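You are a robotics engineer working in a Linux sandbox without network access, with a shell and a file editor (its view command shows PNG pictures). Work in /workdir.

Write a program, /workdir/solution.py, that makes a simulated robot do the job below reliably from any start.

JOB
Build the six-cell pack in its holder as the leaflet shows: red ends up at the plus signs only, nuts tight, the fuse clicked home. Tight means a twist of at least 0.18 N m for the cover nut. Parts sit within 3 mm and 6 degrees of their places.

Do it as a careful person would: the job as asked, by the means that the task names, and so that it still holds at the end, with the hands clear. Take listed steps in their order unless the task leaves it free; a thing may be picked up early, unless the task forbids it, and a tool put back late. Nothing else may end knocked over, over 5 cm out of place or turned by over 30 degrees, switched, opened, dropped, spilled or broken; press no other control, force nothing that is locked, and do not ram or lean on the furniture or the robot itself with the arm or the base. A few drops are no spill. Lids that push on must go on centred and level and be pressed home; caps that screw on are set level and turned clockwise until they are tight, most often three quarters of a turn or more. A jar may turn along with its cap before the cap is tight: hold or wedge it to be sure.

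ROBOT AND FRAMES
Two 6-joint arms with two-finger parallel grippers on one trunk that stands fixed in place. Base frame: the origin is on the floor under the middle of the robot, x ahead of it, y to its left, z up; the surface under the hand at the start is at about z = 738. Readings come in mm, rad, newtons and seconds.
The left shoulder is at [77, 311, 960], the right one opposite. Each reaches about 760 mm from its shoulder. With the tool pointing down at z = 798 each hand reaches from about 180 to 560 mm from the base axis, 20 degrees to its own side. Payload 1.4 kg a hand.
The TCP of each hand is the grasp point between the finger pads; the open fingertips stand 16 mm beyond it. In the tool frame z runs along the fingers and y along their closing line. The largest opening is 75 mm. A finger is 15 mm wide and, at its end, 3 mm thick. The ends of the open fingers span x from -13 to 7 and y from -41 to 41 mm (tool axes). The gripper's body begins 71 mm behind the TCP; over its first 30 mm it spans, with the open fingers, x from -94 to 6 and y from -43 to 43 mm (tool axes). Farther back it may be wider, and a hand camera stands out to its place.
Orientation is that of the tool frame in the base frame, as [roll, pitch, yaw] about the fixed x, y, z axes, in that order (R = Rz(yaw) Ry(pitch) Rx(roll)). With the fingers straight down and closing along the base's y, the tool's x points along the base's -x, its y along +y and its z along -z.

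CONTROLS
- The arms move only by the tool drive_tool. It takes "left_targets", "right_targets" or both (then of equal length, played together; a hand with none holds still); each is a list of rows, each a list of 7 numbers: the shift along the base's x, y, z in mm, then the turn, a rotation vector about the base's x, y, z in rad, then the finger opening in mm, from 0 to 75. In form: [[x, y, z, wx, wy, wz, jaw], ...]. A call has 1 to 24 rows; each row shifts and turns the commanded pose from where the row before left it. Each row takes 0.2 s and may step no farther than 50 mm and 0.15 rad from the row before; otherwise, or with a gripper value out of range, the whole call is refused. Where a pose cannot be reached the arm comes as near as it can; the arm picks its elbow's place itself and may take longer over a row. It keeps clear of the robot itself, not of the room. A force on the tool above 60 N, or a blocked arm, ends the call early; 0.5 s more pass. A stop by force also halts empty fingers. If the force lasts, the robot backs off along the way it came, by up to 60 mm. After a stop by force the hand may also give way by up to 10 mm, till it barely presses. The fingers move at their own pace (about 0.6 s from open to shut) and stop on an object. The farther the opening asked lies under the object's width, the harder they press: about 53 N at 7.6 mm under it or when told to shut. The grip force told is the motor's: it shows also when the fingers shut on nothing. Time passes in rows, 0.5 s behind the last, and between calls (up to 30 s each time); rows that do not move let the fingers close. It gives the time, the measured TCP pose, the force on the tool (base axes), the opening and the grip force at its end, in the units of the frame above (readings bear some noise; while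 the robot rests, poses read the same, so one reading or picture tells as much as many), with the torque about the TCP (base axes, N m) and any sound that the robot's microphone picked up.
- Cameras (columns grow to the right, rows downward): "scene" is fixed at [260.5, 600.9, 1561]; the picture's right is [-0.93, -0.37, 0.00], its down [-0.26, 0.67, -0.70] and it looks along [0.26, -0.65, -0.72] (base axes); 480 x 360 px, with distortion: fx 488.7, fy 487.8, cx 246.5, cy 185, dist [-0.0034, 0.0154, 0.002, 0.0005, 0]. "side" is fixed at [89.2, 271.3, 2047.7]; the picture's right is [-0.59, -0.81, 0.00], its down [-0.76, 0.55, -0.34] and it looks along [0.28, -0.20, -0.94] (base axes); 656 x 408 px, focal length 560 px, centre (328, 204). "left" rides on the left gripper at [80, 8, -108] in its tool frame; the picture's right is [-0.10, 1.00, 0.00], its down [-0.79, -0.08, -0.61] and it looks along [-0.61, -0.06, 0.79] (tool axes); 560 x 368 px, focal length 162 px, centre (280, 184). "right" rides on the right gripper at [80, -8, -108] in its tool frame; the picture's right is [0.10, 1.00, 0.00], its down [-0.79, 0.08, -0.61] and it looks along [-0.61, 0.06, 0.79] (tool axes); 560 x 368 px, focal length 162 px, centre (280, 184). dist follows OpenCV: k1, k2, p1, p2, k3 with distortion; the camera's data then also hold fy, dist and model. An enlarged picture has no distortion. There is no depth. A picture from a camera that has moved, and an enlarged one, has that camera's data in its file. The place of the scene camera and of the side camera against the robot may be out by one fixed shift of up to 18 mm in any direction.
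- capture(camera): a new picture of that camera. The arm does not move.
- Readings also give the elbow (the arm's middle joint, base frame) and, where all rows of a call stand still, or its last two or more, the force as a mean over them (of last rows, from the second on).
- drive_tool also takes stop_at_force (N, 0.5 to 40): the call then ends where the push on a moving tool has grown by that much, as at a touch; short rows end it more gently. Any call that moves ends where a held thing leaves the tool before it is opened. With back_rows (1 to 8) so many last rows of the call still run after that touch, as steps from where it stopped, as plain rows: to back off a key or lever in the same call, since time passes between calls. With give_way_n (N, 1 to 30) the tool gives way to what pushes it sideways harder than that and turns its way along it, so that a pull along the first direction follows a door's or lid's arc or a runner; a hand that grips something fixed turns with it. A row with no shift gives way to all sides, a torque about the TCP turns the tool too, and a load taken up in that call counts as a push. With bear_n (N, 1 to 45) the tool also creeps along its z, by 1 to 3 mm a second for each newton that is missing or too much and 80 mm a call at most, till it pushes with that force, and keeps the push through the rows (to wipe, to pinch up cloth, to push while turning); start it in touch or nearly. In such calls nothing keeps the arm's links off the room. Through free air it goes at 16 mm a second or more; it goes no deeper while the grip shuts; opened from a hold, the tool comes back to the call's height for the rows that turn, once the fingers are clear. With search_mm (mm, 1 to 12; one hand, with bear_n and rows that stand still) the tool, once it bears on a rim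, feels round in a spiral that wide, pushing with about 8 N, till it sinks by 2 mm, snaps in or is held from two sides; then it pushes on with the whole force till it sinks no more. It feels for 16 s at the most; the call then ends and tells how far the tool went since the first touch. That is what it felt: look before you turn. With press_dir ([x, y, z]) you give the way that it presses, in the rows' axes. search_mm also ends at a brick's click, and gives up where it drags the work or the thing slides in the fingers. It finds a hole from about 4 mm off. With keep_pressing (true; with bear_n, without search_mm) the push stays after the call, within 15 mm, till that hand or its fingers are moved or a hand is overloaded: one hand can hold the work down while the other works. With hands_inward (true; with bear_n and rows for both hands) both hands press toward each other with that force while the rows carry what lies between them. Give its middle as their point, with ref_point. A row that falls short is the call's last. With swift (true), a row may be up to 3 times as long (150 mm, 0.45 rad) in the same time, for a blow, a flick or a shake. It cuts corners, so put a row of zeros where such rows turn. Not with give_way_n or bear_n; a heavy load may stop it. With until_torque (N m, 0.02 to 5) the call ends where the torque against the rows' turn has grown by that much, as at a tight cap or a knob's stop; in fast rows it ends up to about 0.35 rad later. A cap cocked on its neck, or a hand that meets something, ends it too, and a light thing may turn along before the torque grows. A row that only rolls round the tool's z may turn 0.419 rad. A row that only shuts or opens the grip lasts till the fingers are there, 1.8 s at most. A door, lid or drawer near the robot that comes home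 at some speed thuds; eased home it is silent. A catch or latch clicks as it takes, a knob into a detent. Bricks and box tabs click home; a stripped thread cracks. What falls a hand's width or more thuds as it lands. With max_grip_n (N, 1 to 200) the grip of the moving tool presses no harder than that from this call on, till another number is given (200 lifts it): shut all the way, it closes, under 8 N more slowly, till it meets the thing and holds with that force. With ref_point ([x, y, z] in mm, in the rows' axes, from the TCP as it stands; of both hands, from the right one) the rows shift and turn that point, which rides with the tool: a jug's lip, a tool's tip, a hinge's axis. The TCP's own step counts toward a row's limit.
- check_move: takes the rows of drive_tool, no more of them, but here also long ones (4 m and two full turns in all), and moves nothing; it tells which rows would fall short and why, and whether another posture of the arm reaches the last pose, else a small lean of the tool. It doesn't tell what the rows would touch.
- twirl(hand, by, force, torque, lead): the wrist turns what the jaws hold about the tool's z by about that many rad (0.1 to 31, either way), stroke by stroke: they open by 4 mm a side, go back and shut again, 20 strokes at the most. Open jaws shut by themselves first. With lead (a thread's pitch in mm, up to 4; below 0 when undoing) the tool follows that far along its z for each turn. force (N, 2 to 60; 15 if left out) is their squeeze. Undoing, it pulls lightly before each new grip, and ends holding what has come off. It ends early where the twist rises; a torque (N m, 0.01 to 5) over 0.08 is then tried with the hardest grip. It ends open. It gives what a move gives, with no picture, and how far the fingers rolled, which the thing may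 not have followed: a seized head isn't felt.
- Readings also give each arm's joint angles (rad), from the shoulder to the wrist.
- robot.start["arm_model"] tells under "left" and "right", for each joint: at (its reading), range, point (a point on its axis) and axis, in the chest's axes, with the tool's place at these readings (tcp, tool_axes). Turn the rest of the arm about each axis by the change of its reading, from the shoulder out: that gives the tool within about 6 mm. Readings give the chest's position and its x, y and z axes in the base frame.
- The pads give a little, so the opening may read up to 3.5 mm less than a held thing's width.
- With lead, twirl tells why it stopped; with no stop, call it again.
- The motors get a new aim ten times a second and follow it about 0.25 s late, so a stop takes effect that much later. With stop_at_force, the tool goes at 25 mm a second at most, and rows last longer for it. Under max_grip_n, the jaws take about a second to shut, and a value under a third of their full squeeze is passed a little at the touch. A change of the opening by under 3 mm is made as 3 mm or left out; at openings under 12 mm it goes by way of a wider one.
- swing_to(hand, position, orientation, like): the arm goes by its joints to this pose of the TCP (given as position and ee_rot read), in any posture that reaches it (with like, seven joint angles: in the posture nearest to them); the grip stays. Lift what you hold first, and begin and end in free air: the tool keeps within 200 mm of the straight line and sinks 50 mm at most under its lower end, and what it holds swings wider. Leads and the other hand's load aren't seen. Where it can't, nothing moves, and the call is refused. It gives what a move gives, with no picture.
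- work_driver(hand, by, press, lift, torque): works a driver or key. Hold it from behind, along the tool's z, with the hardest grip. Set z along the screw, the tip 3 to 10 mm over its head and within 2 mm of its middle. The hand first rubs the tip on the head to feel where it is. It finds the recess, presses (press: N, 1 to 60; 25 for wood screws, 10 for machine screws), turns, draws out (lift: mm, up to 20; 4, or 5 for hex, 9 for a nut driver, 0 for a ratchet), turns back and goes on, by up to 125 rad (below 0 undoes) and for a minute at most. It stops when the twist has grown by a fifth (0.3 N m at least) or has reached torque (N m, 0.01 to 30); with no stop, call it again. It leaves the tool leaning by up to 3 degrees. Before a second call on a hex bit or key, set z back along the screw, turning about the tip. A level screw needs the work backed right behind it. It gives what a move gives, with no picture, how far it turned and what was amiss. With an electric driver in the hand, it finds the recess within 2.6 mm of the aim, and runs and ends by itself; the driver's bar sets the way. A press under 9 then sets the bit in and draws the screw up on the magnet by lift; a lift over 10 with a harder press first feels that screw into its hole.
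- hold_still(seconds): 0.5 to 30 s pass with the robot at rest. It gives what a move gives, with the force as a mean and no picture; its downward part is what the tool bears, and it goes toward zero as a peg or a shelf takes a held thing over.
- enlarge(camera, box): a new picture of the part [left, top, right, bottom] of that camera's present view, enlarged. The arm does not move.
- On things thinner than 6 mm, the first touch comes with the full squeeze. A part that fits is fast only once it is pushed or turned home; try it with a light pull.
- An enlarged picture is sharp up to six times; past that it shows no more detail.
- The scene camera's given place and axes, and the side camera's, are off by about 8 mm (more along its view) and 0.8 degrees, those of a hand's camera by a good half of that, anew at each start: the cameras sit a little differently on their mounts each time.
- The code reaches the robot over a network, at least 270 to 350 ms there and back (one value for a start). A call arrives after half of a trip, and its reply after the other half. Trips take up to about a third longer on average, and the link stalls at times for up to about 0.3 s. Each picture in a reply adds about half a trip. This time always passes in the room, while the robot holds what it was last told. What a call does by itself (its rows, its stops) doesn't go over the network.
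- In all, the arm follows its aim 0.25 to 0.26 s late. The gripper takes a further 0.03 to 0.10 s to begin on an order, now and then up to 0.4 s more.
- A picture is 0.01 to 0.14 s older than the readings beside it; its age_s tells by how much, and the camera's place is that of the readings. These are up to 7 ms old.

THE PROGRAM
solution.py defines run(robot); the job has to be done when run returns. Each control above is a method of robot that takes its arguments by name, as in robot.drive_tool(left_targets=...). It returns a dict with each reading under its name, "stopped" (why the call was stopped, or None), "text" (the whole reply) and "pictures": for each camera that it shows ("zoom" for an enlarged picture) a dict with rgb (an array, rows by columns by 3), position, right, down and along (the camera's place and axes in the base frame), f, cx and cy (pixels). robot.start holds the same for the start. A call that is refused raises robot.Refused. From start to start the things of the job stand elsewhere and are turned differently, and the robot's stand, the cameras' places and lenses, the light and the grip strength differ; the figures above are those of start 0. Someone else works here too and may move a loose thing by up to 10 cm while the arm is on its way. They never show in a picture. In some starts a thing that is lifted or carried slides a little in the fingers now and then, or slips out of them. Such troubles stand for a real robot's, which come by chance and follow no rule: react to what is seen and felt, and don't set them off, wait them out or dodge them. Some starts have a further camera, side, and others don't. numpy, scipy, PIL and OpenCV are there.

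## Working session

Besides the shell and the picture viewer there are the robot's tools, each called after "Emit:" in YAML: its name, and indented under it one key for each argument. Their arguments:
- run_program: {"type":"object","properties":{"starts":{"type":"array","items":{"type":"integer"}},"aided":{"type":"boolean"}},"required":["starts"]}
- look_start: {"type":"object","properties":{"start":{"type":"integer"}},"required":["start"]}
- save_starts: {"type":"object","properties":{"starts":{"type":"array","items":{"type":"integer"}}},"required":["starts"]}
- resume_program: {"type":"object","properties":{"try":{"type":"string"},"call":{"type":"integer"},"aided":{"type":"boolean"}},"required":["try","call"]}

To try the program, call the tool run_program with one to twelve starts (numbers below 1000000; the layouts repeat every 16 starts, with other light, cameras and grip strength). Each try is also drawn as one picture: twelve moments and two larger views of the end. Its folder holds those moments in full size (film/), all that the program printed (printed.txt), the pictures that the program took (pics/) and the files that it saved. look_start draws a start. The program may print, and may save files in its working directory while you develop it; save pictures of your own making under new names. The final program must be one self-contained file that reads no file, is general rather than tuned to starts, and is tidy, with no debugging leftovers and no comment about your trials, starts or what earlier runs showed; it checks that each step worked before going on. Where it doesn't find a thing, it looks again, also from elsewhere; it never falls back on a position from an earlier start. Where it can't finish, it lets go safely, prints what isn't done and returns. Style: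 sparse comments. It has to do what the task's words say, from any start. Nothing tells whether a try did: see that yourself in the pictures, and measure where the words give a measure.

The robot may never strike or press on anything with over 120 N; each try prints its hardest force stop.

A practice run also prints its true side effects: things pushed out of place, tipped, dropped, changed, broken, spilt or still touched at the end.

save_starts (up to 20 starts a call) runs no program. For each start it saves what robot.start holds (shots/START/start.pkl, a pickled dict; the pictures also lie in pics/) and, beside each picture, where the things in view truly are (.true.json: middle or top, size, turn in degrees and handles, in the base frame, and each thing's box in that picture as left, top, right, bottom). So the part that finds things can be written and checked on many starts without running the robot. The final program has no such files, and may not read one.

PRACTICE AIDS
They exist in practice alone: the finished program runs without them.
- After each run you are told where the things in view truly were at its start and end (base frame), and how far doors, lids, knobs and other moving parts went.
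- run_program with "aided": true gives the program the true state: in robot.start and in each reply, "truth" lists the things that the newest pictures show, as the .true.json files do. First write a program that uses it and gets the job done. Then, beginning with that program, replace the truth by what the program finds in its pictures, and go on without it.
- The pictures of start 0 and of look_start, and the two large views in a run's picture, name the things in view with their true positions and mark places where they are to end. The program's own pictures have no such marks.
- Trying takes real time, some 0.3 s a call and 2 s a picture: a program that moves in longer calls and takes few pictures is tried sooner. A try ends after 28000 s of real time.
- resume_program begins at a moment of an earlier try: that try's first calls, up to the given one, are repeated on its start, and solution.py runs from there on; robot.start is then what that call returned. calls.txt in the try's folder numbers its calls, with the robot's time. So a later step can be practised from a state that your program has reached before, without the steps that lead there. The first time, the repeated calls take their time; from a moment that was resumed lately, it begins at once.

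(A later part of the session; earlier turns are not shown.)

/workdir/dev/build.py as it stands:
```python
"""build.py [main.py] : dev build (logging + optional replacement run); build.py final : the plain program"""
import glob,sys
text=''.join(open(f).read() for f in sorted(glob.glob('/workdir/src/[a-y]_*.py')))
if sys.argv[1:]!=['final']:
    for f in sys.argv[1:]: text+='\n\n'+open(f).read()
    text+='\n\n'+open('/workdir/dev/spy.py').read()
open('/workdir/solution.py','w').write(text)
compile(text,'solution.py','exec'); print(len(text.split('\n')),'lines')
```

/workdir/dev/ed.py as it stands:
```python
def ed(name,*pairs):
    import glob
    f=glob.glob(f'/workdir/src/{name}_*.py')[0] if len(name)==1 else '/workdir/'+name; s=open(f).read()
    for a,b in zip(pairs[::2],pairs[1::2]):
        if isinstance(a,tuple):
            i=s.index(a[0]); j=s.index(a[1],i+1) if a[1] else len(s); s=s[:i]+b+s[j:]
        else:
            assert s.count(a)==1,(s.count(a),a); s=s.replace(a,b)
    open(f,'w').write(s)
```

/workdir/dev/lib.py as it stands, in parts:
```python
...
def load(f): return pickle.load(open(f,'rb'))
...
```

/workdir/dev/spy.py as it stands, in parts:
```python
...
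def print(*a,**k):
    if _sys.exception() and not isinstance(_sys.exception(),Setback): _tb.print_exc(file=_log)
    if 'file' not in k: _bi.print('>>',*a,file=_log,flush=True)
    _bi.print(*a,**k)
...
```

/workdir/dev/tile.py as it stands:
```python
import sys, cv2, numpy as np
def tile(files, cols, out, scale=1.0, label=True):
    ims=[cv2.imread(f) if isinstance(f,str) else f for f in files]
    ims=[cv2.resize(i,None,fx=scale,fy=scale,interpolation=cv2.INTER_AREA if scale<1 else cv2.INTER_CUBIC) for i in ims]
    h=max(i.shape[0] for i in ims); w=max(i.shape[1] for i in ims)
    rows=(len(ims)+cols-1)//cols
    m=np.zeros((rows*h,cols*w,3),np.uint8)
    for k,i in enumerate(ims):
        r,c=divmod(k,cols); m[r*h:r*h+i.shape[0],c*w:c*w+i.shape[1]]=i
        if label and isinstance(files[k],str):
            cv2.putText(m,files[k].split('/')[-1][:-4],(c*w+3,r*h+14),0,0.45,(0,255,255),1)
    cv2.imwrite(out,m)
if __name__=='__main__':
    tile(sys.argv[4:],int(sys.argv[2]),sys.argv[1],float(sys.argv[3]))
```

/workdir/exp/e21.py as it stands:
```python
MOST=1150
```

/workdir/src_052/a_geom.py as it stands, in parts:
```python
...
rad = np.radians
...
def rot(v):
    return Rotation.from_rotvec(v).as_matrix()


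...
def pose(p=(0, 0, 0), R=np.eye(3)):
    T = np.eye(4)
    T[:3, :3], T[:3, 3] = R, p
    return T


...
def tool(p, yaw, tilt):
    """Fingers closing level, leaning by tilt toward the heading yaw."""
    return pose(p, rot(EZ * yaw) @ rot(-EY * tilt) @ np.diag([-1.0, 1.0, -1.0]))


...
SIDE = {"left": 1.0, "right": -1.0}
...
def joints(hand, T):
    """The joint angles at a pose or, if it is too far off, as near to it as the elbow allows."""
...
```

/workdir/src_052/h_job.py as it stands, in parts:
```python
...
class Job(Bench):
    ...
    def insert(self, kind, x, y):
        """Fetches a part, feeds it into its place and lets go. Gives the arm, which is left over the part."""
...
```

```bash
cd /workdir && sed -n 60,131p src/a_geom.py; cat dev/aim.py; cat > /tmp/q.py <<'E'
import sys; sys.path.insert(0,'/workdir/dev')
from lib import *
o=open('/workdir/runs/052_start62/rows.pkl','rb')
while True:
    try: n,k,r=pickle.load(o)
    except EOFError: break
    if n in (391,395,397,398): print(n,r['text'][:900]); print(np.array(k['left_targets']).round(2))
E
python /tmp/q.py
```

```text
def turned(T, v, about):
    return pose(about + rot(v) @ (T[:3, 3] - about), rot(v) @ T[:3, :3])


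def between(a, b):
    """The shortest rotation vector that takes direction a to direction b."""
    c = np.cross(a, b)
    return unit(c) * np.arctan2(norm(c), a @ b)


def wrap(a, period=2 * np.pi):
    return (a + period / 2) % period - period / 2


def heading(v):
    return np.arctan2(v[1], v[0])


def tool(p, yaw, tilt):
    """Fingers closing level, leaning by tilt toward the heading yaw."""
    return pose(p, rot(EZ * yaw) @ rot(-EY * tilt) @ np.diag([-1.0, 1.0, -1.0]))


# -------------------------------------------------------------- kinematics

SIDE = {"left": 1.0, "right": -1.0}
Q_LOW = np.array([-2.58, -1.535, 0.55, -1.535, 0.035, -2.059])
Q_HIGH = np.array([3.01, 2.059, 3.054, 1.535, 3.106, 2.059])
FLANGE = pose((-44, 0, -166.3), np.diag([-1.0, 1.0, -1.0]))


def links(hand, q):
    s, a = SIDE[hand], q - np.pi / 2
    steps = [((60, 300 * s, 960), -s * q[0] * EZ), ((20, 0, 0), q[1] * EY), ((0, 0, 264), a[2] * EY),
             ((245, 0, 60), a[3] * EY), ((0, 0, -74), s * a[4] * EX), ((0, 0, 0), s * q[5] * EZ)]
    turns = rot([v for _, v in steps])
    frames = [pose(p, R) for (p, _), R in zip(steps, turns)] + [FLANGE]
    return list(itertools.accumulate(frames, np.matmul))


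def forward(hand, q):
    return links(hand, q)[-1]


def levers(hand, q):
    """Takes a force and torque at the tool (N, N m) to the torques in the joints."""
    frames, s = np.array(links(hand, q)), SIDE[hand]
    axes = np.einsum("nij,nj->ni", frames[:6, :3, :3], (-s * EZ, EY, EY, EY, s * EX, s * EZ))
    return np.c_[np.cross(axes, frames[6, :3, 3] - frames[:6, :3, 3]) / 1000, axes]


def joints(hand, T):
    """The joint angles at a pose or, if it is too far off, as near to it as the elbow allows."""
    s, fore = SIDE[hand], np.hypot(245, 60)
    wrist = T[:3, 3] - 166.3 * T[:3, 2] - 44 * T[:3, 0] - (60, 300 * s, 960)
    azimuth = heading(wrist)
    wrist, x, z = np.array([wrist, T[:3, 0], T[:3, 2]]) @ rot(EZ * azimuth)
    pitch, lean = np.arctan2(-z[0], -z[2]), np.arcsin(np.clip(z[1], -1, 1))
    out, up = wrist[0] + 74 * np.sin(pitch) - 20, wrist[2] + 74 * np.cos(pitch)
    span = min(max(np.hypot(out, up), 60), 511)
    shoulder = np.arctan2(out, up) - np.arccos((264**2 + span**2 - fore**2) / (2 * 264 * span))
    elbow = np.pi - np.arccos((264**2 + fore**2 - span**2) / (2 * 264 * fore)) + np.arctan2(60, 245)
    x = x @ rot(EY * pitch) @ rot(EX * lean)
    return np.array([-s * azimuth, shoulder, elbow, pitch - shoulder - elbow + np.pi,
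                     np.pi / 2 + s * lean, s * heading(-x)])


def leeway(hand, T):
    """How far (rad) the tightest joint is from its end at this pose."""
    q = joints(hand, T)
    return min((q - Q_LOW).min(), (Q_HIGH - q).min())
"""aim.py RUN : my aim against the reading at the ends of crossings, by the kind of the last stop"""
from lib import *
import collections
S=collections.defaultdict(list)
for run in sys.argv[1:]:
  for d in sorted(glob.glob(f'/workdir/runs/{run}_*')):
    ends={int(l.split()[0][1:]) for l in open(d+'/log.txt') if ' cross<' in l and l[0]=='#'}
    st=load(d+'/start.pkl')
    rd=lambda r,h: pose(r[h+'_position'],Rotation.from_euler('xyz',r[h+'_ee_rot']).as_matrix())
    aim={h:rd(st,h) for h in SIDE}; last={h:'start' for h in SIDE}; seg=collections.defaultdict(list)
    with open(d+'/rows.pkl','rb') as o:
        while True:
            try: n,k,r=pickle.load(o)
            except EOFError: break
            h='left' if 'left_targets' in k else 'right'
            for row in k[h+'_targets']: aim[h]=pose(aim[h][:3,3]+row[:3],rot(np.array(row[3:6]))@aim[h][:3,:3])
            if r['stopped'] or 'out of reach' in r['text']:
                aim[h]=rd(r,h); t=r['stopped'] or 'reach'; last[h]=next(w for w in('torque','blocked','60 N','left the','reach','') if w in t)+f' {n}'
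            elif n in ends: seg[h,last[h]].append(np.r_[(rd(r,h)-aim[h])[:3,3],np.degrees(rotvec(rd(r,h)@inv(aim[h])))])
    for (h,l),v in seg.items():
        m=np.mean(v,0); S[l.rsplit(' ',1)[0]].append((round(norm(m[:3]),1),round(norm(m[3:]),1)))
for k,v in S.items():
    v=np.array(v); print(k,len(v),'median',np.median(v,0),'90%',np.percentile(v,90,axis=0),'max',v.max(0))
391 time: 627.0
left_position: [578.3, 28.7, 905.9]
left_ee_rot: [2.986, 0.693, 1.574]
left_contact_force: [-0.2, 0.1, 0.2]
left_torque: [0.0, -0.03, 0.03]
left_width: 58.1
left_grip_force: 0.1
left_joint angles: [0.386, 1.044, 0.0, 0.634, 0.997, 1.019, -0.99]
left_elbow: [290.2, 206.1, 1092.9]
right_position: [497.7, -99.8, 937.1]
right_ee_rot: [-3.11, 0.778, -3.031]
right_contact_force: [-1.8, -1.1, -0.8]
right_torque: [0.03, -0.02, 0.03]
right_width: 75.0
right_grip_force: 0.0
right_joint angles: [0.508, 0.349, 0.0, 1.728, 0.335, 1.876, 0.293]
right_elbow: [156.1, -245.9, 1208.0]
left joints allow a turn about the tool's z of: [1.047, -0.175]
chest position: [-0.2, -0.1, 959.9]
chest axes: [[1.0, 0.0, 0.0], [0.0, 1.0, 0.0], [0.0, 0.0, 1.0]]
[[-0.76  0.52 10.02  0.    0.    0.   58.  ]
 [-0.34  0.14 11.22  0.    0.    0.   58.  ]
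 [-0.39  0.16 11.22  0.    0.   -0.   58.  ]
 [-0.68  0.28 10.77  0.    0.   -0.   58.  ]]
395 time: 639.8
left_position: [638.4, 176.6, 854.8]
left_ee_rot: [3.102, 0.742, 1.955]
left_contact_force: [-2.3, 0.0, 0.1]
left_torque: [0.03, 0.0, -0.02]
left_width: 75.0
left_grip_force: 0.1
left_joint angles: [0.096, 1.148, 0.0, 0.641, 0.911, 0.953, -0.932]
left_elbow: [319.9, 275.1, 1068.1]
right_position: [253.0, -407.5, 949.0]
right_ee_rot: [3.14, -0.007, 2.976]
right_contact_force: [0.3, 0.6, -0.4]
right_torque: [0.02, 0.04, -0.01]
right_width: 75.0
right_grip_force: 0.0
right_joint angles: [-0.452, -0.021, 0.0, 1.97, 1.199, 1.571, -0.286]
right_elbow: [73.0, -305.8, 1223.8]
left joints allow a turn about the tool's z of: [1.047, -0.175]
chest position: [-0.2, -0.1, 959.9]
chest axes: [[1.0, 0.0, 0.0], [0.0, 1.0, 0.0], [0.0, 0.0, 1.0]]
[[ 0.    0.    0.   -0.   -0.    0.   75.  ]
 [ 3.12  5.22 -1.89 -0.    0.    0.01 75.  ]
 [ 8.55 15.09 -5.38 -0.01  0.01  0.03 75.  ]
 [11.87 23.14 -8.06 -0.01  0.01  0.05 75.  ]
 [12.53 28.07 -9.52 -0.01  0.01  0.06 75.  ]
 [10.89 28.81 -9.53 -0.01  0.01  0.06 75.  ]
 [ 7.91 24.93 -8.09 -0.01  0.01  0.05 75.  ]
 [ 4.59 16.88 -5.41 -0.01  0.01  0.03 75.  ]
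 [ 1.48  5.97 -1.9  -0.    0.    0.01 75.  ]
 [-0.   -0.    0.    0.    0.   -0.   75.  ]]
397 time: 642.3
left_position: [645.8, 179.3, 826.3]
left_ee_rot: [3.098, 0.743, 1.957]
left_contact_force: [-1.8, -0.5, 0.5]
left_torque: [0.02, 0.04, 0.07]
left_width: 75.0
left_grip_force: 0.1
left_joint angles: [0.091, 1.215, 0.0, 0.623, 0.862, 0.951, -0.935]
left_elbow: [326.0, 276.0, 1052.2]
right_position: [253.0, -407.5, 949.0]
right_ee_rot: [3.14, -0.007, 2.976]
right_contact_force: [1.2, 0.1, 0.9]
right_torque: [-0.01, -0.02, -0.03]
right_width: 75.0
right_grip_force: 0.0
right_joint angles: [-0.452, -0.021, 0.0, 1.97, 1.199, 1.571, -0.286]
right_elbow: [73.0, -305.8, 1223.8]
left joints allow a turn about the tool's z of: [1.047, -0.175]
chest position: [-0.2, -0.1, 959.9]
chest axes: [[1.0, 0.0, 0.0], [0.0, 1.0, 0.0], [0.0, 0.0, 1.0]]
[[ 1.91  0.77 -7.76  0.   -0.   -0.   75.  ]
 [ 1.79  0.78 -7.75  0.   -0.   -0.   75.  ]
 [ 1.66  0.79 -7.73  0.   -0.   -0.   75.  ]
 [ 1.54  0.8  -7.71  0.   -0.   -0.   75.  ]]
398 time: 648.0
left_position: [271.3, 407.1, 954.0]
left_ee_rot: [3.063, 0.051, -2.995]
left_contact_force: [2.2, -0.3, 1.8]
left_torque: [0.03, 0.02, 0.04]
left_width: 75.0
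left_grip_force: 0.1
left_joint angles: [-0.38, -0.03, 0.0, 1.953, 1.152, 1.635, -0.234]
left_elbow: [70.9, 303.9, 1224.0]
right_position: [253.0, -407.5, 949.0]
right_ee_rot: [3.14, -0.007, 2.976]
right_contact_force: [0.0, -0.2, 0.5]
right_torque: [0.01, -0.02, -0.05]
right_width: 75.0
right_grip_force: 0.1
right_joint angles: [-0.452, -0.021, 0.0, 1.97, 1.199, 1.571, -0.286]
right_elbow: [73.0, -305.8, 1223.8]
left joints allow a turn about the tool's z of: [1.92, -2.443]
chest position: [-0.2, -0.1, 959.9]
chest axes: [[1.0, 0.0, 0.0], [0.0, 1.0, 0.0], [0.0, 0.0, 1.0]]
[[  0.     0.     0.    -0.     0.    -0.    75.  ]
 [  0.9    1.81   3.47   0.    -0.     0.01  75.  ]
 [  2.54   5.42  10.35   0.    -0.01   0.02  75.  ]
 [  3.5    9.02  16.83   0.01  -0.02   0.03  75.  ]
 [ -6.34  13.05  15.     0.01   0.03   0.04  75.  ]
 [ -9.43  16.03  21.32   0.02   0.04   0.06  75.  ]
 [-11.92  18.38  18.05   0.02   0.04   0.07  75.  ]
 [-15.37  20.05  12.59   0.02   0.04   0.08  75.  ]
 [-18.66  20.92   0.41   0.02   0.05   0.08  75.  ]
 [-22.49  20.92   0.26   0.02   0.05   0.09  75.  ]
 [-25.99  20.07   0.07   0.03   0.05   0.09  75.  ]
 [-29.1   18.44   8.01   0.03   0.05   0.09  75.  ]
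 [-31.15  16.23   8.17   0.03   0.05   0.09  75.  ]
 [-32.15  13.65   6.68   0.03   0.05   0.09  75.  ]
 [-32.04  10.93   5.08   0.03   0.04   0.09  75.  ]
 [-30.84   8.28   3.51   0.02   0.04   0.08  75.  ]
 [-28.61   5.9    2.11   0.02   0.04   0.07  75.  ]
 [-25.51   3.9    0.97   0.02   0.03   0.06  75.  ]
 [-21.7    2.36   0.15   0.02   0.03   0.05  75.  ]
 [-17.35   1.27  -0.33   0.01   0.02   0.04  75.  ]
 [-12.63   0.59  -0.49   0.01   0.01   0.03  75.  ]
 [ -7.67   0.22  -0.4    0.01   0.01   0.02  75.  ]
 [ -2.57   0.05  -0.15   0.     0.     0.01  75.  ]
 [ -0.    -0.    -0.     0.     0.    -0.    75.  ]]
```

```bash
cd /workdir && cat > dev/elb.py <<'E'
"""elb.py RUN... : aimed elbow against read elbow near the stretch"""
from lib import *
V=[]
for run in sys.argv[1:]:
  for d in sorted(glob.glob(f'/workdir/runs/{run}_*')):
    st=load(d+'/start.pkl')
    rd=lambda r,h: pose(r[h+'_position'],Rotation.from_euler('xyz',r[h+'_ee_rot']).as_matrix())
    aim={h:rd(st,h) for h in SIDE}
    try: E={a['hand']:a['errors'] for a in load(sorted(glob.glob(d+'/state*.pkl'))[0])['arms']}
    except Exception: continue
    low=9
    with open(d+'/rows.pkl','rb') as o:
        while True:
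            try: n,k,r=pickle.load(o)
            except EOFError: break
            h='left' if 'left_targets' in k else 'right'
            for row in k[h+'_targets']: aim[h]=pose(aim[h][:3,3]+row[:3],rot(np.array(row[3:6]))@aim[h][:3,:3])
            if r['stopped'] or 'out of reach' in r['text']: aim[h]=rd(r,h); continue
            qa,qr=joints(h,aim[h]),joints(h,rd(r,h)); low=min(low,qa[2])
            if qa[2]<0.75: V.append((qa[2],qr[2],r[h+'_joint angles'][3],d[-12:],n))
    print(d[-12:],'lowest',round(low,3),{h:e[:6].round(3) for h,e in E.items()})
for v in sorted(V)[::max(1,len(V)//25)]: print(np.round(v[:3],3),*v[3:])
E
cd dev; python elb.py 052 038; python - <<'E'
from lib import *
d=load('/workdir/runs/052_start62/state7.pkl'); a=d['arms'][0]; print(a['sag'],a['errors'][:6]); print(joints('left',tool((642.3,200.2,868.3),rad(-66),rad(45))),joints('left',tool((642.1,200.1,776.6),rad(-66),rad(45))),joints('left',tool((654.9,203.4,837.9),rad(-66),rad(45))))
print(load('/workdir/runs/052_start62/start.pkl')['arm_model']['left'])
E
```

```text
052_start200 lowest 0.785 {'left': array([-0.01, -0.01, -0.02,  0.03, -0.  , -0.03]), 'right': array([ 0.02, -0.02, -0.  ,  0.  ,  0.03,  0.04])}
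052_start201 lowest 0.642 {'left': array([ 0.02,  0.01, -0.04,  0.05, -0.  ,  0.04]), 'right': array([-0.02, -0.02,  0.01,  0.08,  0.04, -0.05])}
052_start202 lowest 0.675 {'left': array([-0.  , -0.01,  0.  , -0.01,  0.01,  0.02]), 'right': array([-0.01, -0.01, -0.01, -0.  , -0.01,  0.01])}
052_start203 lowest 0.651 {'left': array([-0.01, -0.  , -0.01,  0.03,  0.  ,  0.01]), 'right': array([ 0.  , -0.02,  0.01, -0.  ,  0.01,  0.05])}
052_start204 lowest 0.668 {'left': array([-0.02, -0.01, -0.01, -0.01,  0.01, -0.02]), 'right': array([ 0.01, -0.01, -0.02, -0.05, -0.01,  0.01])}
052_start205 lowest 0.688 {'left': array([ 0.01, -0.02,  0.01,  0.01, -0.01, -0.02]), 'right': array([-0.02, -0.  ,  0.  ,  0.04, -0.01, -0.01])}
052_start207 lowest 0.585 {'left': array([-0.01, -0.01,  0.  ,  0.05,  0.03,  0.06]), 'right': array([-0.  , -0.02,  0.01,  0.03, -0.01, -0.01])}
052_start208 lowest 0.716 {'left': array([-0.01, -0.01,  0.  ,  0.03,  0.02, -0.02]), 'right': array([-0.  , -0.01,  0.  ,  0.02, -0.02,  0.01])}
052_start209 lowest 0.632 {'left': array([ 0.  , -0.02,  0.  ,  0.05,  0.03, -0.01]), 'right': array([ 0.01, -0.01, -0.01,  0.03, -0.01, -0.01])}
052_start210 lowest 0.708 {'left': array([-0.01, -0.01,  0.  ,  0.03, -0.01,  0.04]), 'right': array([-0.01, -0.01, -0.01,  0.04,  0.01, -0.01])}
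/052_start62 lowest 0.599 {'left': array([-0.07, -0.01,  0.02,  0.08, -0.08, -0.04]), 'right': array([ 0.02, -0.02,  0.02,  0.01, -0.  ,  0.03])}
/052_start70 lowest 0.615 {'left': array([-0.04, -0.01,  0.01,  0.07, -0.03,  0.02]), 'right': array([ 0.01, -0.01, -0.01,  0.04,  0.01,  0.01])}
/038_start54 lowest 0.589 {'left': array([-0.04, -0.01,  0.01,  0.07, -0.03,  0.02]), 'right': array([ 0.01, -0.01, -0.  ,  0.04,  0.01,  0.01])}
/038_start59 lowest 0.673 {'left': array([-0.01, -0.  , -0.  ,  0.03,  0.  ,  0.01]), 'right': array([ 0.  , -0.02,  0.01,  0.  ,  0.02,  0.04])}
/038_start62 lowest 0.57 {'left': array([-0.07, -0.01,  0.02,  0.08, -0.08, -0.04]), 'right': array([ 0.02, -0.02,  0.02,  0.  ,  0.  ,  0.03])}
/038_start63 lowest 0.61 {'left': array([-0.  , -0.01,  0.  ,  0.05,  0.03,  0.05]), 'right': array([-0.  , -0.02,  0.01,  0.02, -0.01,  0.01])}
/038_start65 lowest 0.584 {'left': array([-0.  , -0.02,  0.01,  0.04,  0.03, -0.01]), 'right': array([ 0.01, -0.01, -0.01,  0.03, -0.01, -0.01])}
/038_start66 lowest 0.657 {'left': array([-0.01, -0.01,  0.01,  0.03, -0.01,  0.04]), 'right': array([-0.01, -0.  , -0.01,  0.04,  0.01, -0.01])}
/038_start69 lowest 0.596 {'left': array([-0.03, -0.01,  0.  ,  0.06,  0.02,  0.05]), 'right': array([ 0.03, -0.01, -0.01, -0.  ,  0.01, -0.02])}
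/038_start70 lowest 0.609 {'left': array([-0.04, -0.01,  0.01,  0.07, -0.03,  0.02]), 'right': array([ 0.01, -0.  , -0.01,  0.04,  0.01,  0.01])}
/038_start74 lowest 0.657 {'left': array([-0.  , -0.01,  0.  , -0.01,  0.01,  0.02]), 'right': array([-0.  , -0.01, -0.01, -0.  , -0.01,  0.02])}
/038_start77 lowest 0.723 {'left': array([ 0.01, -0.01,  0.01,  0.01, -0.01, -0.01]), 'right': array([-0.02, -0.01, -0.  ,  0.04, -0.01, -0.02])}
/038_start79 lowest 0.612 {'left': array([-0.01, -0.01,  0.  ,  0.05,  0.03,  0.06]), 'right': array([ 0.  , -0.01,  0.01,  0.02, -0.01,  0.01])}
/038_start82 lowest 0.697 {'left': array([-0.01, -0.01,  0.  ,  0.03, -0.01,  0.04]), 'right': array([-0.01, -0.01, -0.  ,  0.04,  0.01, -0.01])}
[0.57 0.55 0.55] /038_start62 314
[0.6  0.58 0.58] /052_start62 716
[0.61 0.59 0.59] /038_start63 250
[0.63 0.64 0.63] /052_start62 430
[0.64 0.64 0.64] 052_start201 643
[0.65 0.61 0.61] /038_start70 333
[0.66 0.65 0.65] /038_start62 310
[0.66 0.67 0.67] /038_start70 834
[0.67 0.65 0.64] 052_start209 271
[0.67 0.69 0.69] /052_start62 420
[0.68 0.69 0.69] /038_start66 666
[0.69 0.72 0.72] 052_start205 283
[0.7 0.7 0.7] /038_start70 812
[0.71 0.73 0.73] /038_start59 281
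[0.71 0.73 0.73] 052_start209 620
[0.72 0.73 0.73] /052_start62 425
[0.72 0.72 0.72] /038_start79 565
[0.72 0.9  0.91] /038_start54 850
[0.72 0.74 0.74] /038_start62 282
[0.73 0.74 0.74] /052_start70 393
[0.73 0.75 0.75] 052_start201 189
[0.74 0.72 0.73] /038_start77 306
[0.74 0.74 0.73] /052_start62 418
[0.74 0.76 0.75] 052_start202 544
[0.75 0.77 0.78] 052_start207 330
[-0.01  0.02 -0.02  0.02 -0.01 -0.01] [-0.07 -0.01  0.02  0.08 -0.08 -0.04]
[ 0.04  1.19  0.53  1.01  0.88 -0.96] [ 0.04  1.25  0.77  0.71  0.88 -0.96] [ 0.03  1.25  0.53  0.96  0.88 -0.97]
{'at': [0.14382, 0.05288, 0.0, 1.78582, 1.29503, 1.56521, 0.14347], 'range': [[-2.58309, 3.01942], [-1.53589, 2.05949], [0.0, 0.0], [0.03491, 3.05433], [-1.53589, 1.53589], [0.03491, 3.10669], [-2.05949, 2.05949]], 'point': [[60.0, 300.0, -40.9], [79.8, 297.1, 0.0], [79.8, 297.1, 0.0], [93.6, 295.1, 263.6], [343.1, 259.0, 256.6], [382.8, 253.2, 182.9], [344.0, 258.7, 147.3]], 'axis': [[0.0, 0.0, -1.0], [0.1434, 0.9897, 0.0], [0.0, 0.0, 0.0], [0.1434, 0.9897, 0.0], [0.1434, 0.9897, 0.0], [0.9896, -0.1433, 0.0078], [-0.007, 0.0066, 1.0]], 'slides': [False, False, False, False, False, False, False], 'tcp': [300.9, 257.8, 16.0], 'tool_axes': [[-1.0, 0.0004, -0.007], [0.0005, 1.0, -0.0066], [0.007, -0.0066, -1.0]]}
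```

```bash
cd /workdir && f(){ python dev/lg.py $1 $2 $3 -v | grep -v "^ @" | sed 's/ hold.*//; s/ M\[[^]]*\]//' | tr '\n' ' ' | sed 's/#/\n#/g' | cut -c1-175; echo; }; f 052.208 140 216; f 052.208 440 520; f 052.70 308 395
```

```text
== 052_start208 
#140 r trim<pick n1 [455.7 181.8 846.9] y45 t45 miss[-1.3 -0 -1.8] F[4 5 1] w40.8/0  
#141 r trim<pick n1 [455.7 181.8 846.9] y45 t45 miss[-0.4 0.9 -0.9] F[6 7 0] w40.8/0  
#143 r pick<fetch n4 [455.5 181.1 819.9] y45 t46 miss[-0.9 2.4 1.2] F[1 0 0] w40.8/0  
#144 r trim<pick n1 [455.5 181.1 819.9] y45 t46 miss[0.1 0.7 -1] F[-1 0 0] w40.8/0  
#145 r trim<pick n1 [455.5 181.1 819.9] y45 t46 miss[-0.5 -0.8 -1.8] F[0 -2 0] w40.8/0  
#146 r trim<pick n1 [455.5 181.1 819.9] y45 t46 miss[-0.4 0.4 -1.4] F[1 1 0] w40.8/0  
#147 r pick<fetch grip 0 F[-1 -2 0] w20.4/53 
#148 r pick<fetch n5 [455.5 181.1 859.9] y45 t46 miss[-0.2 -1 -7.8] F[0 -1 -1] w20.4/53  
#150 r cross<travel n19 [539.2 -51.5 911.1] y38 t45 miss[-0.5 0.2 2.3] F[2 1 0] w20.4/53   GAUGE [-2.7 -1.4 92.4] [-0.6 -0.9 0.2] 
#153 r feed<insert n6 [538.9 -55.1 893.3] y38 t46 miss[-0 1.4 -0.6] F[7 2 1] w20.0/52   GAUGE [-0.2 0.2 70.7] [0.1 0.5 0.2] 
#155 r feed<insert n5 [538.9 -54.6 873.4] y38 t45 miss[0.2 -0.5 0.8] F[-2 -1 1] w20.0/53   GAUGE [-0.2 0.2 54] [-0.4 0.3 0.1] 
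#157 r feed<insert n4 [538.2 -54.4 858.6] y38 t45 miss[0.6 -1.3 0.6] F[3 1 1] w20.0/53   GAUGE [2.3 0.9 39.5] [0.8 -0.1 0.2] 
#159 r feed<insert n2 [538.5 -52.2 852.6] y38 t45 miss[-1.4 -2.8 -2.2] F[-2 0 -1] w20.0/53   GAUGE [3.3 -1.7 30.5] [-0.5 -0 0.3] 
#161 r feed<insert n1 [540 -49.1 852] y38 t45 miss[-0.1 -2.7 -0.8] F[-1 -1 0] w20.0/53   GAUGE [-0.4 1.3 31.5] [0 0.3 0.2] 
#163 r feed<insert n4 [538.7 -48.9 838.5] y38 t45 miss[2 -1.5 8.2] F[0 -1 4] w20.0/54   GAUGE [-1.6 1.8 27.7] [0.4 0.7 0.2] 
#165 r feed<insert n3 [537.3 -49.7 828.9] y38 t44 miss[3.4 -0.6 17.3] F[-3 -2 7] w20.0/54   GAUGE [-1.6 1.6 27.7] [0.4 0.9 0.2] 
#167 r insert<step n7 [537.3 -49.7 856.7] y38 t44 miss[1.7 -2.7 -6.4] F[2 1 -2] w20.0/53  
#168 l cross<watchers n24 [570.1 81.2 941.2] y-70 t45 miss[0.4 1.5 -3.7] F[-1 0 0] w74.4/0   GAUGE [2.6 -3.2 30.1] [-1.8 -1 -0] 
#172 r feed<insert n3 [540.2 -51.1 849.7] y38 t47 miss[-1.4 -0.3 -0.2] F[2 1 0] w20.0/53   GAUGE [0.9 -1.6 30] [-0.6 -0.4 -0] 
#175 r feed<insert n1 [541.1 -50.7 849.2] y38 t47 miss[-2.5 -0.9 -0.7] F[3 1 -2] w20.0/53 {'load': -0.4}  GAUGE [0.6 -1.9 28.8] [-0.7 0.3 -0.1] 
#178 r feed<insert n1 [542.2 -49.8 848.7] y38 t48 miss[-3 -0.6 -1.1] F[0 0 0] w20.0/54 {'load': -0.4}  GAUGE [0 -1.1 27.9] [-0.1 0.4 -0.2] 
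#181 r feed<insert n3 [543.2 -49.4 838.8] y38 t48 miss[-3.1 -0.7 8.6] F[-2 -2 3] w20.0/53 {'load': -0.4}  GAUGE [-0.5 0.3 28.5] [0.3 0.1 -0] 
#184 r feed<insert n1 [543.2 -49.8 838.3] y38 t47 miss[-3.1 -0.4 9] F[-4 -2 3] w20.0/53 {'load': -0.8}  GAUGE [-0.4 0.4 28.5] [0.3 -0.1 0] 
#187 r feed<insert n1 [543 -50.4 837.8] y38 t47 miss[-2.7 -0.3 9.5] F[0 0 4] w20.0/53 {'load': -1.2}  GAUGE [-0.5 0.3 28.5] [0.4 0.2 0.1] 
#190 r wiggle<feed n24 [543 -50.4 837.8] y38 t47 miss[-2.8 -0.7 8.8] F[-4 -2 3] w20.0/53 {'load': -1.2}  GAUGE [-0.4 0.3 28.4] [0.4 0.1 -0] 
#193 r wiggle<feed n24 [543 -50.4 837.8] y38 t47 miss[-3 -0.3 8.7] F[-4 -3 2] w20.0/53 {'load': -1.2}  GAUGE [-0.5 -0.1 28.1] [-0.1 0.3 0.1] 
#196 r insert<step n5 [543 -50.4 856.8] y38 t47 miss[-3 -0.4 -1.5] F[0 0 -2] w20.0/52   GAUGE [1 -0.6 35.5] [-0.2 -0.7 0] 
#200 r feed<insert n5 [540.9 -51.4 839.2] y38 t47 miss[1.8 1.9 10.2] F[0 0 1] w20.0/53   GAUGE [-2.9 3.4 30.7] [1.4 0 0.3] 
#203 r feed<insert n2 [539.2 -54.8 838.6] y38 t46 miss[3.5 3.3 10.8] F[0 0 0] w20.0/53   GAUGE [-1.8 2.5 30.5] [0.6 0.1 0.4] 
#206 r feed<insert n1 [537.9 -57 838.2] y38 t45 miss[2.9 2.5 8.1] F[0 1 0] w20.0/53 {'load': -0.4}  GAUGE [0.9 -1.3 27.6] [-1.1 0.9 0.5] 
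#209 r feed<insert n3 [538.9 -55.9 828.6] y38 t45 miss[1.2 3 8] F[-1 0 -1] w20.0/54 {'load': -0.4}  GAUGE [1 -1.7 17.7] [-1.1 0.5 0.7] 
#212 r insert<step n1 [538.9 -55.9 828.6] y38 t45 miss[1.7 3.2 8.1] F[1 0 0] w20.0/52  
#213 r let_go<insert grip 30 F[-1 0 -1] w30.0/0 
#214 r let_go<insert n4 [538.9 -55.9 873.6] y38 t45 miss[-1.8 1.5 1.2] F[3 1 -3] w30.0/0   RISE red-down cell -0.06 STEP 4 call 216 t=269/318 cpu 28 PICK red-down cell left ea

== 052_start208 
#441 l cross<park n12 [250 400 950] y10 t-0 miss[-0.5 -2.6 -0.4] F[1 0 1] w75.2/0  
#442 r cross<travel n15 [326.4 -64 812.8] y45 t20 miss[2 0.3 1.9] F[1 0 2] w37.6/0  
#444 r pick<fetch n3 [326 -65.5 785.3] y45 t20 miss[1.2 1.8 1.8] F[0 -1 2] w37.6/0  
#445 r trim<pick n1 [326 -65.5 785.3] y45 t20 miss[-0.4 -1.1 -0.5] F[0 1 1] w37.6/0  
#447 r pick<fetch n3 [326 -65.9 761.6] y45 t20 miss[0.3 -0.5 1.4] F[0 1 2] w37.6/0  
#448 r trim<pick n1 [326 -65.9 761.6] y45 t20 miss[-0.5 -1.5 -1.2] F[-2 -1 1] w37.6/0  
#449 r trim<pick n1 [326 -65.9 761.6] y45 t20 miss[0.3 -0.1 -0.8] F[-2 -1 1] w37.6/0  
#450 r pick<fetch grip 0 F[0 0 -1] w16.8/53 
#451 r pick<fetch n5 [326 -65.9 801.6] y45 t20 miss[-0.4 -1.1 -4.6] F[0 0 -2] w16.8/53  
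#453 r cross<travel n16 [520.2 -118.2 880.3] y24 t19 miss[0.4 1.3 -1.6] F[-1 0 1] w16.8/53  
#454 l cross<watchers n22 [363.4 15.6 966.6] y15 t45 miss[-0.5 1.6 -0.6] F[0 1 0] w75.2/0   GAUGE [-4.9 0.3 108.8] [0.2 0.7 0.5] 
#460 r feed<insert n3 [519.8 -121.6 870.1] y24 t19 miss[-1.8 -0.8 -2.8] F[-5 -2 -1] w16.8/53   GAUGE [2.1 -3.1 98.8] [-0.3 -0.5 0.3] 
#463 r feed<insert n2 [522.9 -120 867.4] y24 t19 miss[0.1 -0.8 2] F[-1 0 0] w16.8/53   GAUGE [-0.6 2.2 100.6] [0.5 0.2 0.4] 
#466 r feed<insert n2 [520.8 -120.2 863.7] y24 t19 miss[0.7 0.5 1.3] F[-4 -2 0] w16.8/53   GAUGE [-0.3 1.2 96.9] [0.4 -0.1 0.4] 
#469 r feed<insert n1 [519.7 -120.4 862.2] y24 t18 miss[2.2 0.1 3.3] F[1 1 2] w16.8/53   GAUGE [-0.3 1 97.1] [0.2 -0 0.3] 
#472 r feed<insert n1 [518.7 -120.6 860.6] y24 t18 miss[3 0.7 4.9] F[4 1 4] w16.8/54   GAUGE [-0.5 1.1 97] [0.3 0.1 0.3] 
#475 r feed<insert n1 [517.6 -120.9 859] y24 t18 miss[4.1 1 6.4] F[1 0 2] w16.8/54   GAUGE [-0.5 1.1 97.1] [0.2 0.1 0.4] 
#478 r feed<insert n1 [516.5 -121.3 857.4] y24 t18 miss[5.2 1.6 7.7] F[2 1 4] w16.8/53   GAUGE [-0.6 1.2 97.1] [0.4 0.1 0.4] 
#481 r feed<insert n1 [515.4 -121.8 855.8] y24 t17 miss[5.8 2.7 8.8] F[-6 -2 1] w16.8/52   GAUGE [-0.6 1.1 97.1] [0.2 0.3 0.4] 
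#484 r feed<insert n1 [514.2 -122.2 854.3] y24 t17 miss[7 2.9 10.6] F[-1 -2 3] w16.8/53   GAUGE [-0.7 1.1 97.1] [0.2 0.3 0.4] 
#487 r feed<insert n1 [513.1 -122.7 852.7] y24 t17 miss[7.8 4.1 11.8] F[-7 -2 1] w16.8/52   GAUGE [-0.7 1.1 97.1] [0.3 0.3 0.5] 
#490 r feed<insert n1 [511.9 -123.3 851.1] y24 t16 miss[9.4 3.9 13.6] F[2 1 5] w16.8/53   GAUGE [-0.6 1.2 97.1] [0.3 0.2 0.4] 
#493 r feed<insert n1 [510.7 -123.7 849.6] y24 t16 miss[10.3 5 15] F[0 0 4] w16.8/53   GAUGE [-0.6 1.1 97.1] [0.1 0.2 0.5] 
#496 r insert<step n6 [510.7 -123.7 872.6] y24 t16 miss[-1 -0 -2] F[0 -1 0] w16.8/53   GAUGE [5.3 -10 100.5] [-2.5 -0.9 0.5] 
#502 r feed<insert n4 [519.4 -119.8 870.3] y24 t18 miss[0 -0.2 1.8] F[-9 -4 -1] w16.8/53   GAUGE [0.9 0.5 104.8] [-0.4 -0.4 0.4] 
#505 r feed<insert n2 [518.9 -118.9 864.1] y24 t19 miss[1.8 -0.5 2.1] F[1 0 1] w16.8/53   GAUGE [0.3 1.4 98] [0 -0.4 0.6] 
#508 r feed<insert n1 [517.5 -118.6 861.8] y24 t19 miss[1.9 -0.6 0.4] F[6 3 0] w16.8/52   GAUGE [0.2 0 93.6] [-0.3 -0.1 0.7] 
#511 r feed<insert n1 [517.4 -118.5 858.2] y24 t19 miss[2 -0.6 1.3] F[2 1 1] w16.8/52   GAUGE [-0.3 -0.1 91.5] [0.5 0.5 0.7] 
#514 r insert<step n1 [517.4 -118.5 858.2] y24 t19 miss[2 -0.5 1.3] F[2 2 0] w16.8/53  
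#515 r let_go<insert grip 27 F[0 0 -1] w26.8/0 
#516 r let_go<insert n4 [517.4 -118.5 903.2] y24 t19 miss[0.3 -1.7 -3.7] F[0 0 -1] w26.8/0  
#517 l cross<park n22 [250 400 950] y10 t-0 miss[1.4 -0.5 -0.8] F[2 0 0] w75.2/0  
#518 r cross<travel n18 [523.6 -121.2 881.4] y90 t20 miss[-0.4 0.9 -0.1] F[10 2 2] w29.6/0   RISE nut 6.21 

== 052_start70 
#309 r pick<fetch n6 [615 -133.6 788.7] y-9 t50 miss[1.6 -0.3 5.5] F[0 0 1] w75.0/0  
#310 r trim<pick n1 [615 -133.6 788.7] y-9 t50 miss[-0.2 0.1 -0.9] F[2 1 -1] w75.0/0  
#311 r pick<fetch grip 0 F[1 0 2] w57.7/55 
#312 r pick<fetch n5 [615 -133.6 828.7] y-9 t50 miss[-3.4 -1.9 -10.7] F[0 0 -2] w57.7/55  
#315 r cross<travel n29 [495.1 95.3 913.7] y94 t50 miss[0.2 -0.7 -8.3] F[5 3 1] w57.7/55  
#316 l cross<watchers n14 [397.9 198.9 947] y-10 t45 miss[-1.3 1.7 -3.7] F[1 -1 0] w74.8/0   GAUGE [3.2 0.1 107.3] [-0.4 -1.8 -0] 
#320 r feed<insert n5 [494.7 96.3 889.3] y94 t50 miss[0.5 0.4 -0.7] F[10 6 1] w57.7/55   GAUGE [-1.2 -0.6 89.9] [0 0.2 0.8] 
#323 r feed<insert n2 [495.3 95.3 884.5] y93 t50 miss[-1.5 1.2 -0.4] F[0 -2 -1] w57.7/55   GAUGE [0.1 -0.9 85.7] [0 0 -0.1] 
#326 r feed<insert n5 [496.2 95.5 868.5] y93 t50 miss[1.7 3.8 13.1] F[2 0 2] w57.7/55   GAUGE [-2.9 4.6 84.1] [1.2 0.8 -0.4] 
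#329 r feed<insert n2 [492.5 92.7 867.1] y93 t49 miss[4.1 4.5 14.3] F[7 4 3] w57.7/55   GAUGE [-2.4 1.5 83.4] [0.4 0.8 0.1] 
#332 r insert<step n6 [492.5 92.7 889.5] y93 t49 miss[-1.2 1.7 2.5] F[-4 -2 -2] w57.7/55   GAUGE [2.2 -4.6 93.4] [-1.1 -0.5 -0.5] 
#336 r feed<insert n3 [494.9 96.6 884.9] y95 t51 miss[1.1 -0.7 6.4] F[-2 -1 0] w57.7/55   GAUGE [0.5 1.4 93.2] [0.4 -0 0.1] 
#339 r feed<insert n2 [493.8 96.9 878.2] y94 t51 miss[2.1 0.6 6.1] F[0 0 1] w57.7/55   GAUGE [0.4 2.1 86] [0.5 -0 0.1] 
#342 r feed<insert n1 [492 97.2 875.8] y94 t51 miss[2.2 -0.6 4] F[0 0 0] w57.7/55   GAUGE [1 -0.1 81] [-0.2 -0.2 0.1] 
#345 r feed<insert n4 [491.8 98 861] y94 t51 miss[1.8 -1.7 -0.5] F[-4 -2 -1] w57.7/55   GAUGE [0.9 -1.1 62.1] [-0.5 -0.1 -0.4] 
#348 r feed<insert n3 [492.5 98.9 849.1] y95 t51 miss[2 -1.3 3.9] F[-4 -3 1] w57.7/55   GAUGE [0.1 1 55.1] [0.3 0.1 -0.2] 
#351 r feed<insert n2 [491.8 99 841.4] y95 t51 miss[2.1 -0.7 1.8] F[-9 -6 0] w57.7/55   GAUGE [0.4 0.9 45.5] [0.1 -0.2 0.1] 
#354 r feed<insert n1 [490.9 99.2 839.4] y95 t51 miss[1.6 -1.3 -2.2] F[4 2 -1] w57.7/56   GAUGE [0.6 -0.9 38.4] [-0.1 -0.1 -0] 
#357 r feed<insert n2 [491.6 99.8 831.6] y95 t51 miss[2.4 -1.6 4.6] F[0 0 0] w57.7/55   GAUGE [-0.4 0.9 38.2] [0.2 0.1 -0.1] 
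#360 r feed<insert n1 [490.9 99.4 831.2] y95 t51 miss[1.9 -2 -0.3] F[-3 -1 -1] w57.7/55 {'load': -0.4}  GAUGE [0.2 -1 32.8] [-0.4 -0.2 0.1] 
#363 r feed<insert n1 [491.6 99.5 828.9] y95 t51 miss[2.6 -0.9 0.6] F[3 2 0] w57.7/55 {'load': -0.4}  GAUGE [-0.4 0.7 31] [0 -0 0] 
#366 r insert<step n1 [491.6 99.5 828.9] y95 t51 miss[1.6 -0 0.8] F[1 -1 -1] w57.7/55  
#367 r let_go<insert grip 68 F[0 0 -1] w67.8/0 
#368 r let_go<insert n4 [491.6 99.5 873.9] y95 t51 miss[1.8 -1 -3.8] F[-6 -2 -1] w67.8/0   RISE cover 3.87 
#372 r cross<park n31 [250 -400 950] y-10 t-0 miss[1.4 0.4 -1.4] F[0 0 0] w67.8/0  
#373 l cross<travel n10 [496.6 102.9 905.4] y0 t10 miss[0.1 1 -0.8] F[0 1 -1] w74.8/0   RISE cover 0.8 
#377 l press<finish n7 [500.2 103.9 873.9] y5 t10 miss[-3.5 -1.5 -3.6] F[-8 3 -2] w0.0/40  
#378 l trim<press n1 [500.2 103.9 873.9] y5 t10 miss[2 -0.7 4.4] F[-4 2 -1] w0.0/41  
#379 l trim<press n1 [500.2 103.9 873.9] y5 t10 miss[-1 0.6 -2.5] F[3 -2 1] w0.0/40  
#380 l trim<press n1 [500.2 103.9 873.9] y5 t10 miss[1.6 -0 3] F[-4 1 0] w0.0/40  
#381 l press<finish n3 [500.2 103.9 865.9] y5 t10 miss[0.8 0.6 -0.4] F[3 -2 1] w0.0/40  
#382 l bear<press n5 [500.2 103.9 865.9] y5 t10 miss[0.7 1.1 -1] F[-2 1 1] w0.0/40 {'load': -2.0} 
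#383 l bear<press n5 [500.2 103.9 865.9] y5 t10 miss[0.5 1.3 -2.3] F[-9 4 3] w0.0/40 {'load': -5.0} 
#384 l bear<press n5 [500.2 103.9 865.9] y5 t10 miss[0.4 0.5 -2.9] F[-1 0 8] w0.0/40 {'load': -8.0} 
#385 l bear<press n5 [500.2 103.9 865.9] y5 t10 miss[0.2 1 -3.9] F[-8 4 8] w0.0/40 {'load': -11.0} 
#386 l bear<press n5 [500.2 103.9 865.9] y5 t10 miss[0 0.9 -4.6] F[-6 3 11] w0.0/40 {'load': -14.0} 
#387 l bear<press n5 [500.2 103.9 865.9] y5 t10 miss[0.3 0.4 -5.3] F[-2 1 14] w0.0/41 {'load': -17.0} 
#388 l bear<press n5 [500.2 103.9 865.9] y5 t10 miss[0.1 0.9 -6.1] F[-3 1 16] w0.0/40 {'load': -20.0} 
#389 l bear<press n5 [500.2 103.9 865.9] y5 t10 miss[0.2 1 -7] F[-4 2 20] w0.0/40 {'load': -23.0} 
#390 l bear<press n5 [500.2 103.9 865.9] y5 t10 miss[0.2 0.8 -7.6] F[-2 1 22] w0.0/41 {'load': -26.0} 
#391 l bear<press n8 [500.2 103.9 865.9] y5 t10 miss[0.4 0.3 -0.7] F[-8 4 -2] w0.0/40  
#392 l press<finish n5 [500.2 103.9 900.9] y5 t10 miss[2.2 3.2 0.5] F[1 -1 -1] w0.0/40  
#393 l press<finish grip 50 F[0 1 0] w50.4/0  RISE cover 0.84 STEP 8 call 395 t=581/546 cpu 52 PICK nut right ease 1.67 w18 sw0 x0 from [542.9 -61.5 760.6] y30 t40 to [496.4 5
```

```bash
cd /workdir && python - <<'E'
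import sys; sys.path.insert(0,'dev')
from ed import ed
ed('d','hand has met something','hand does not get to its place')
E
python dev/build.py exp/e21.py
```

```text
1897 lines
```

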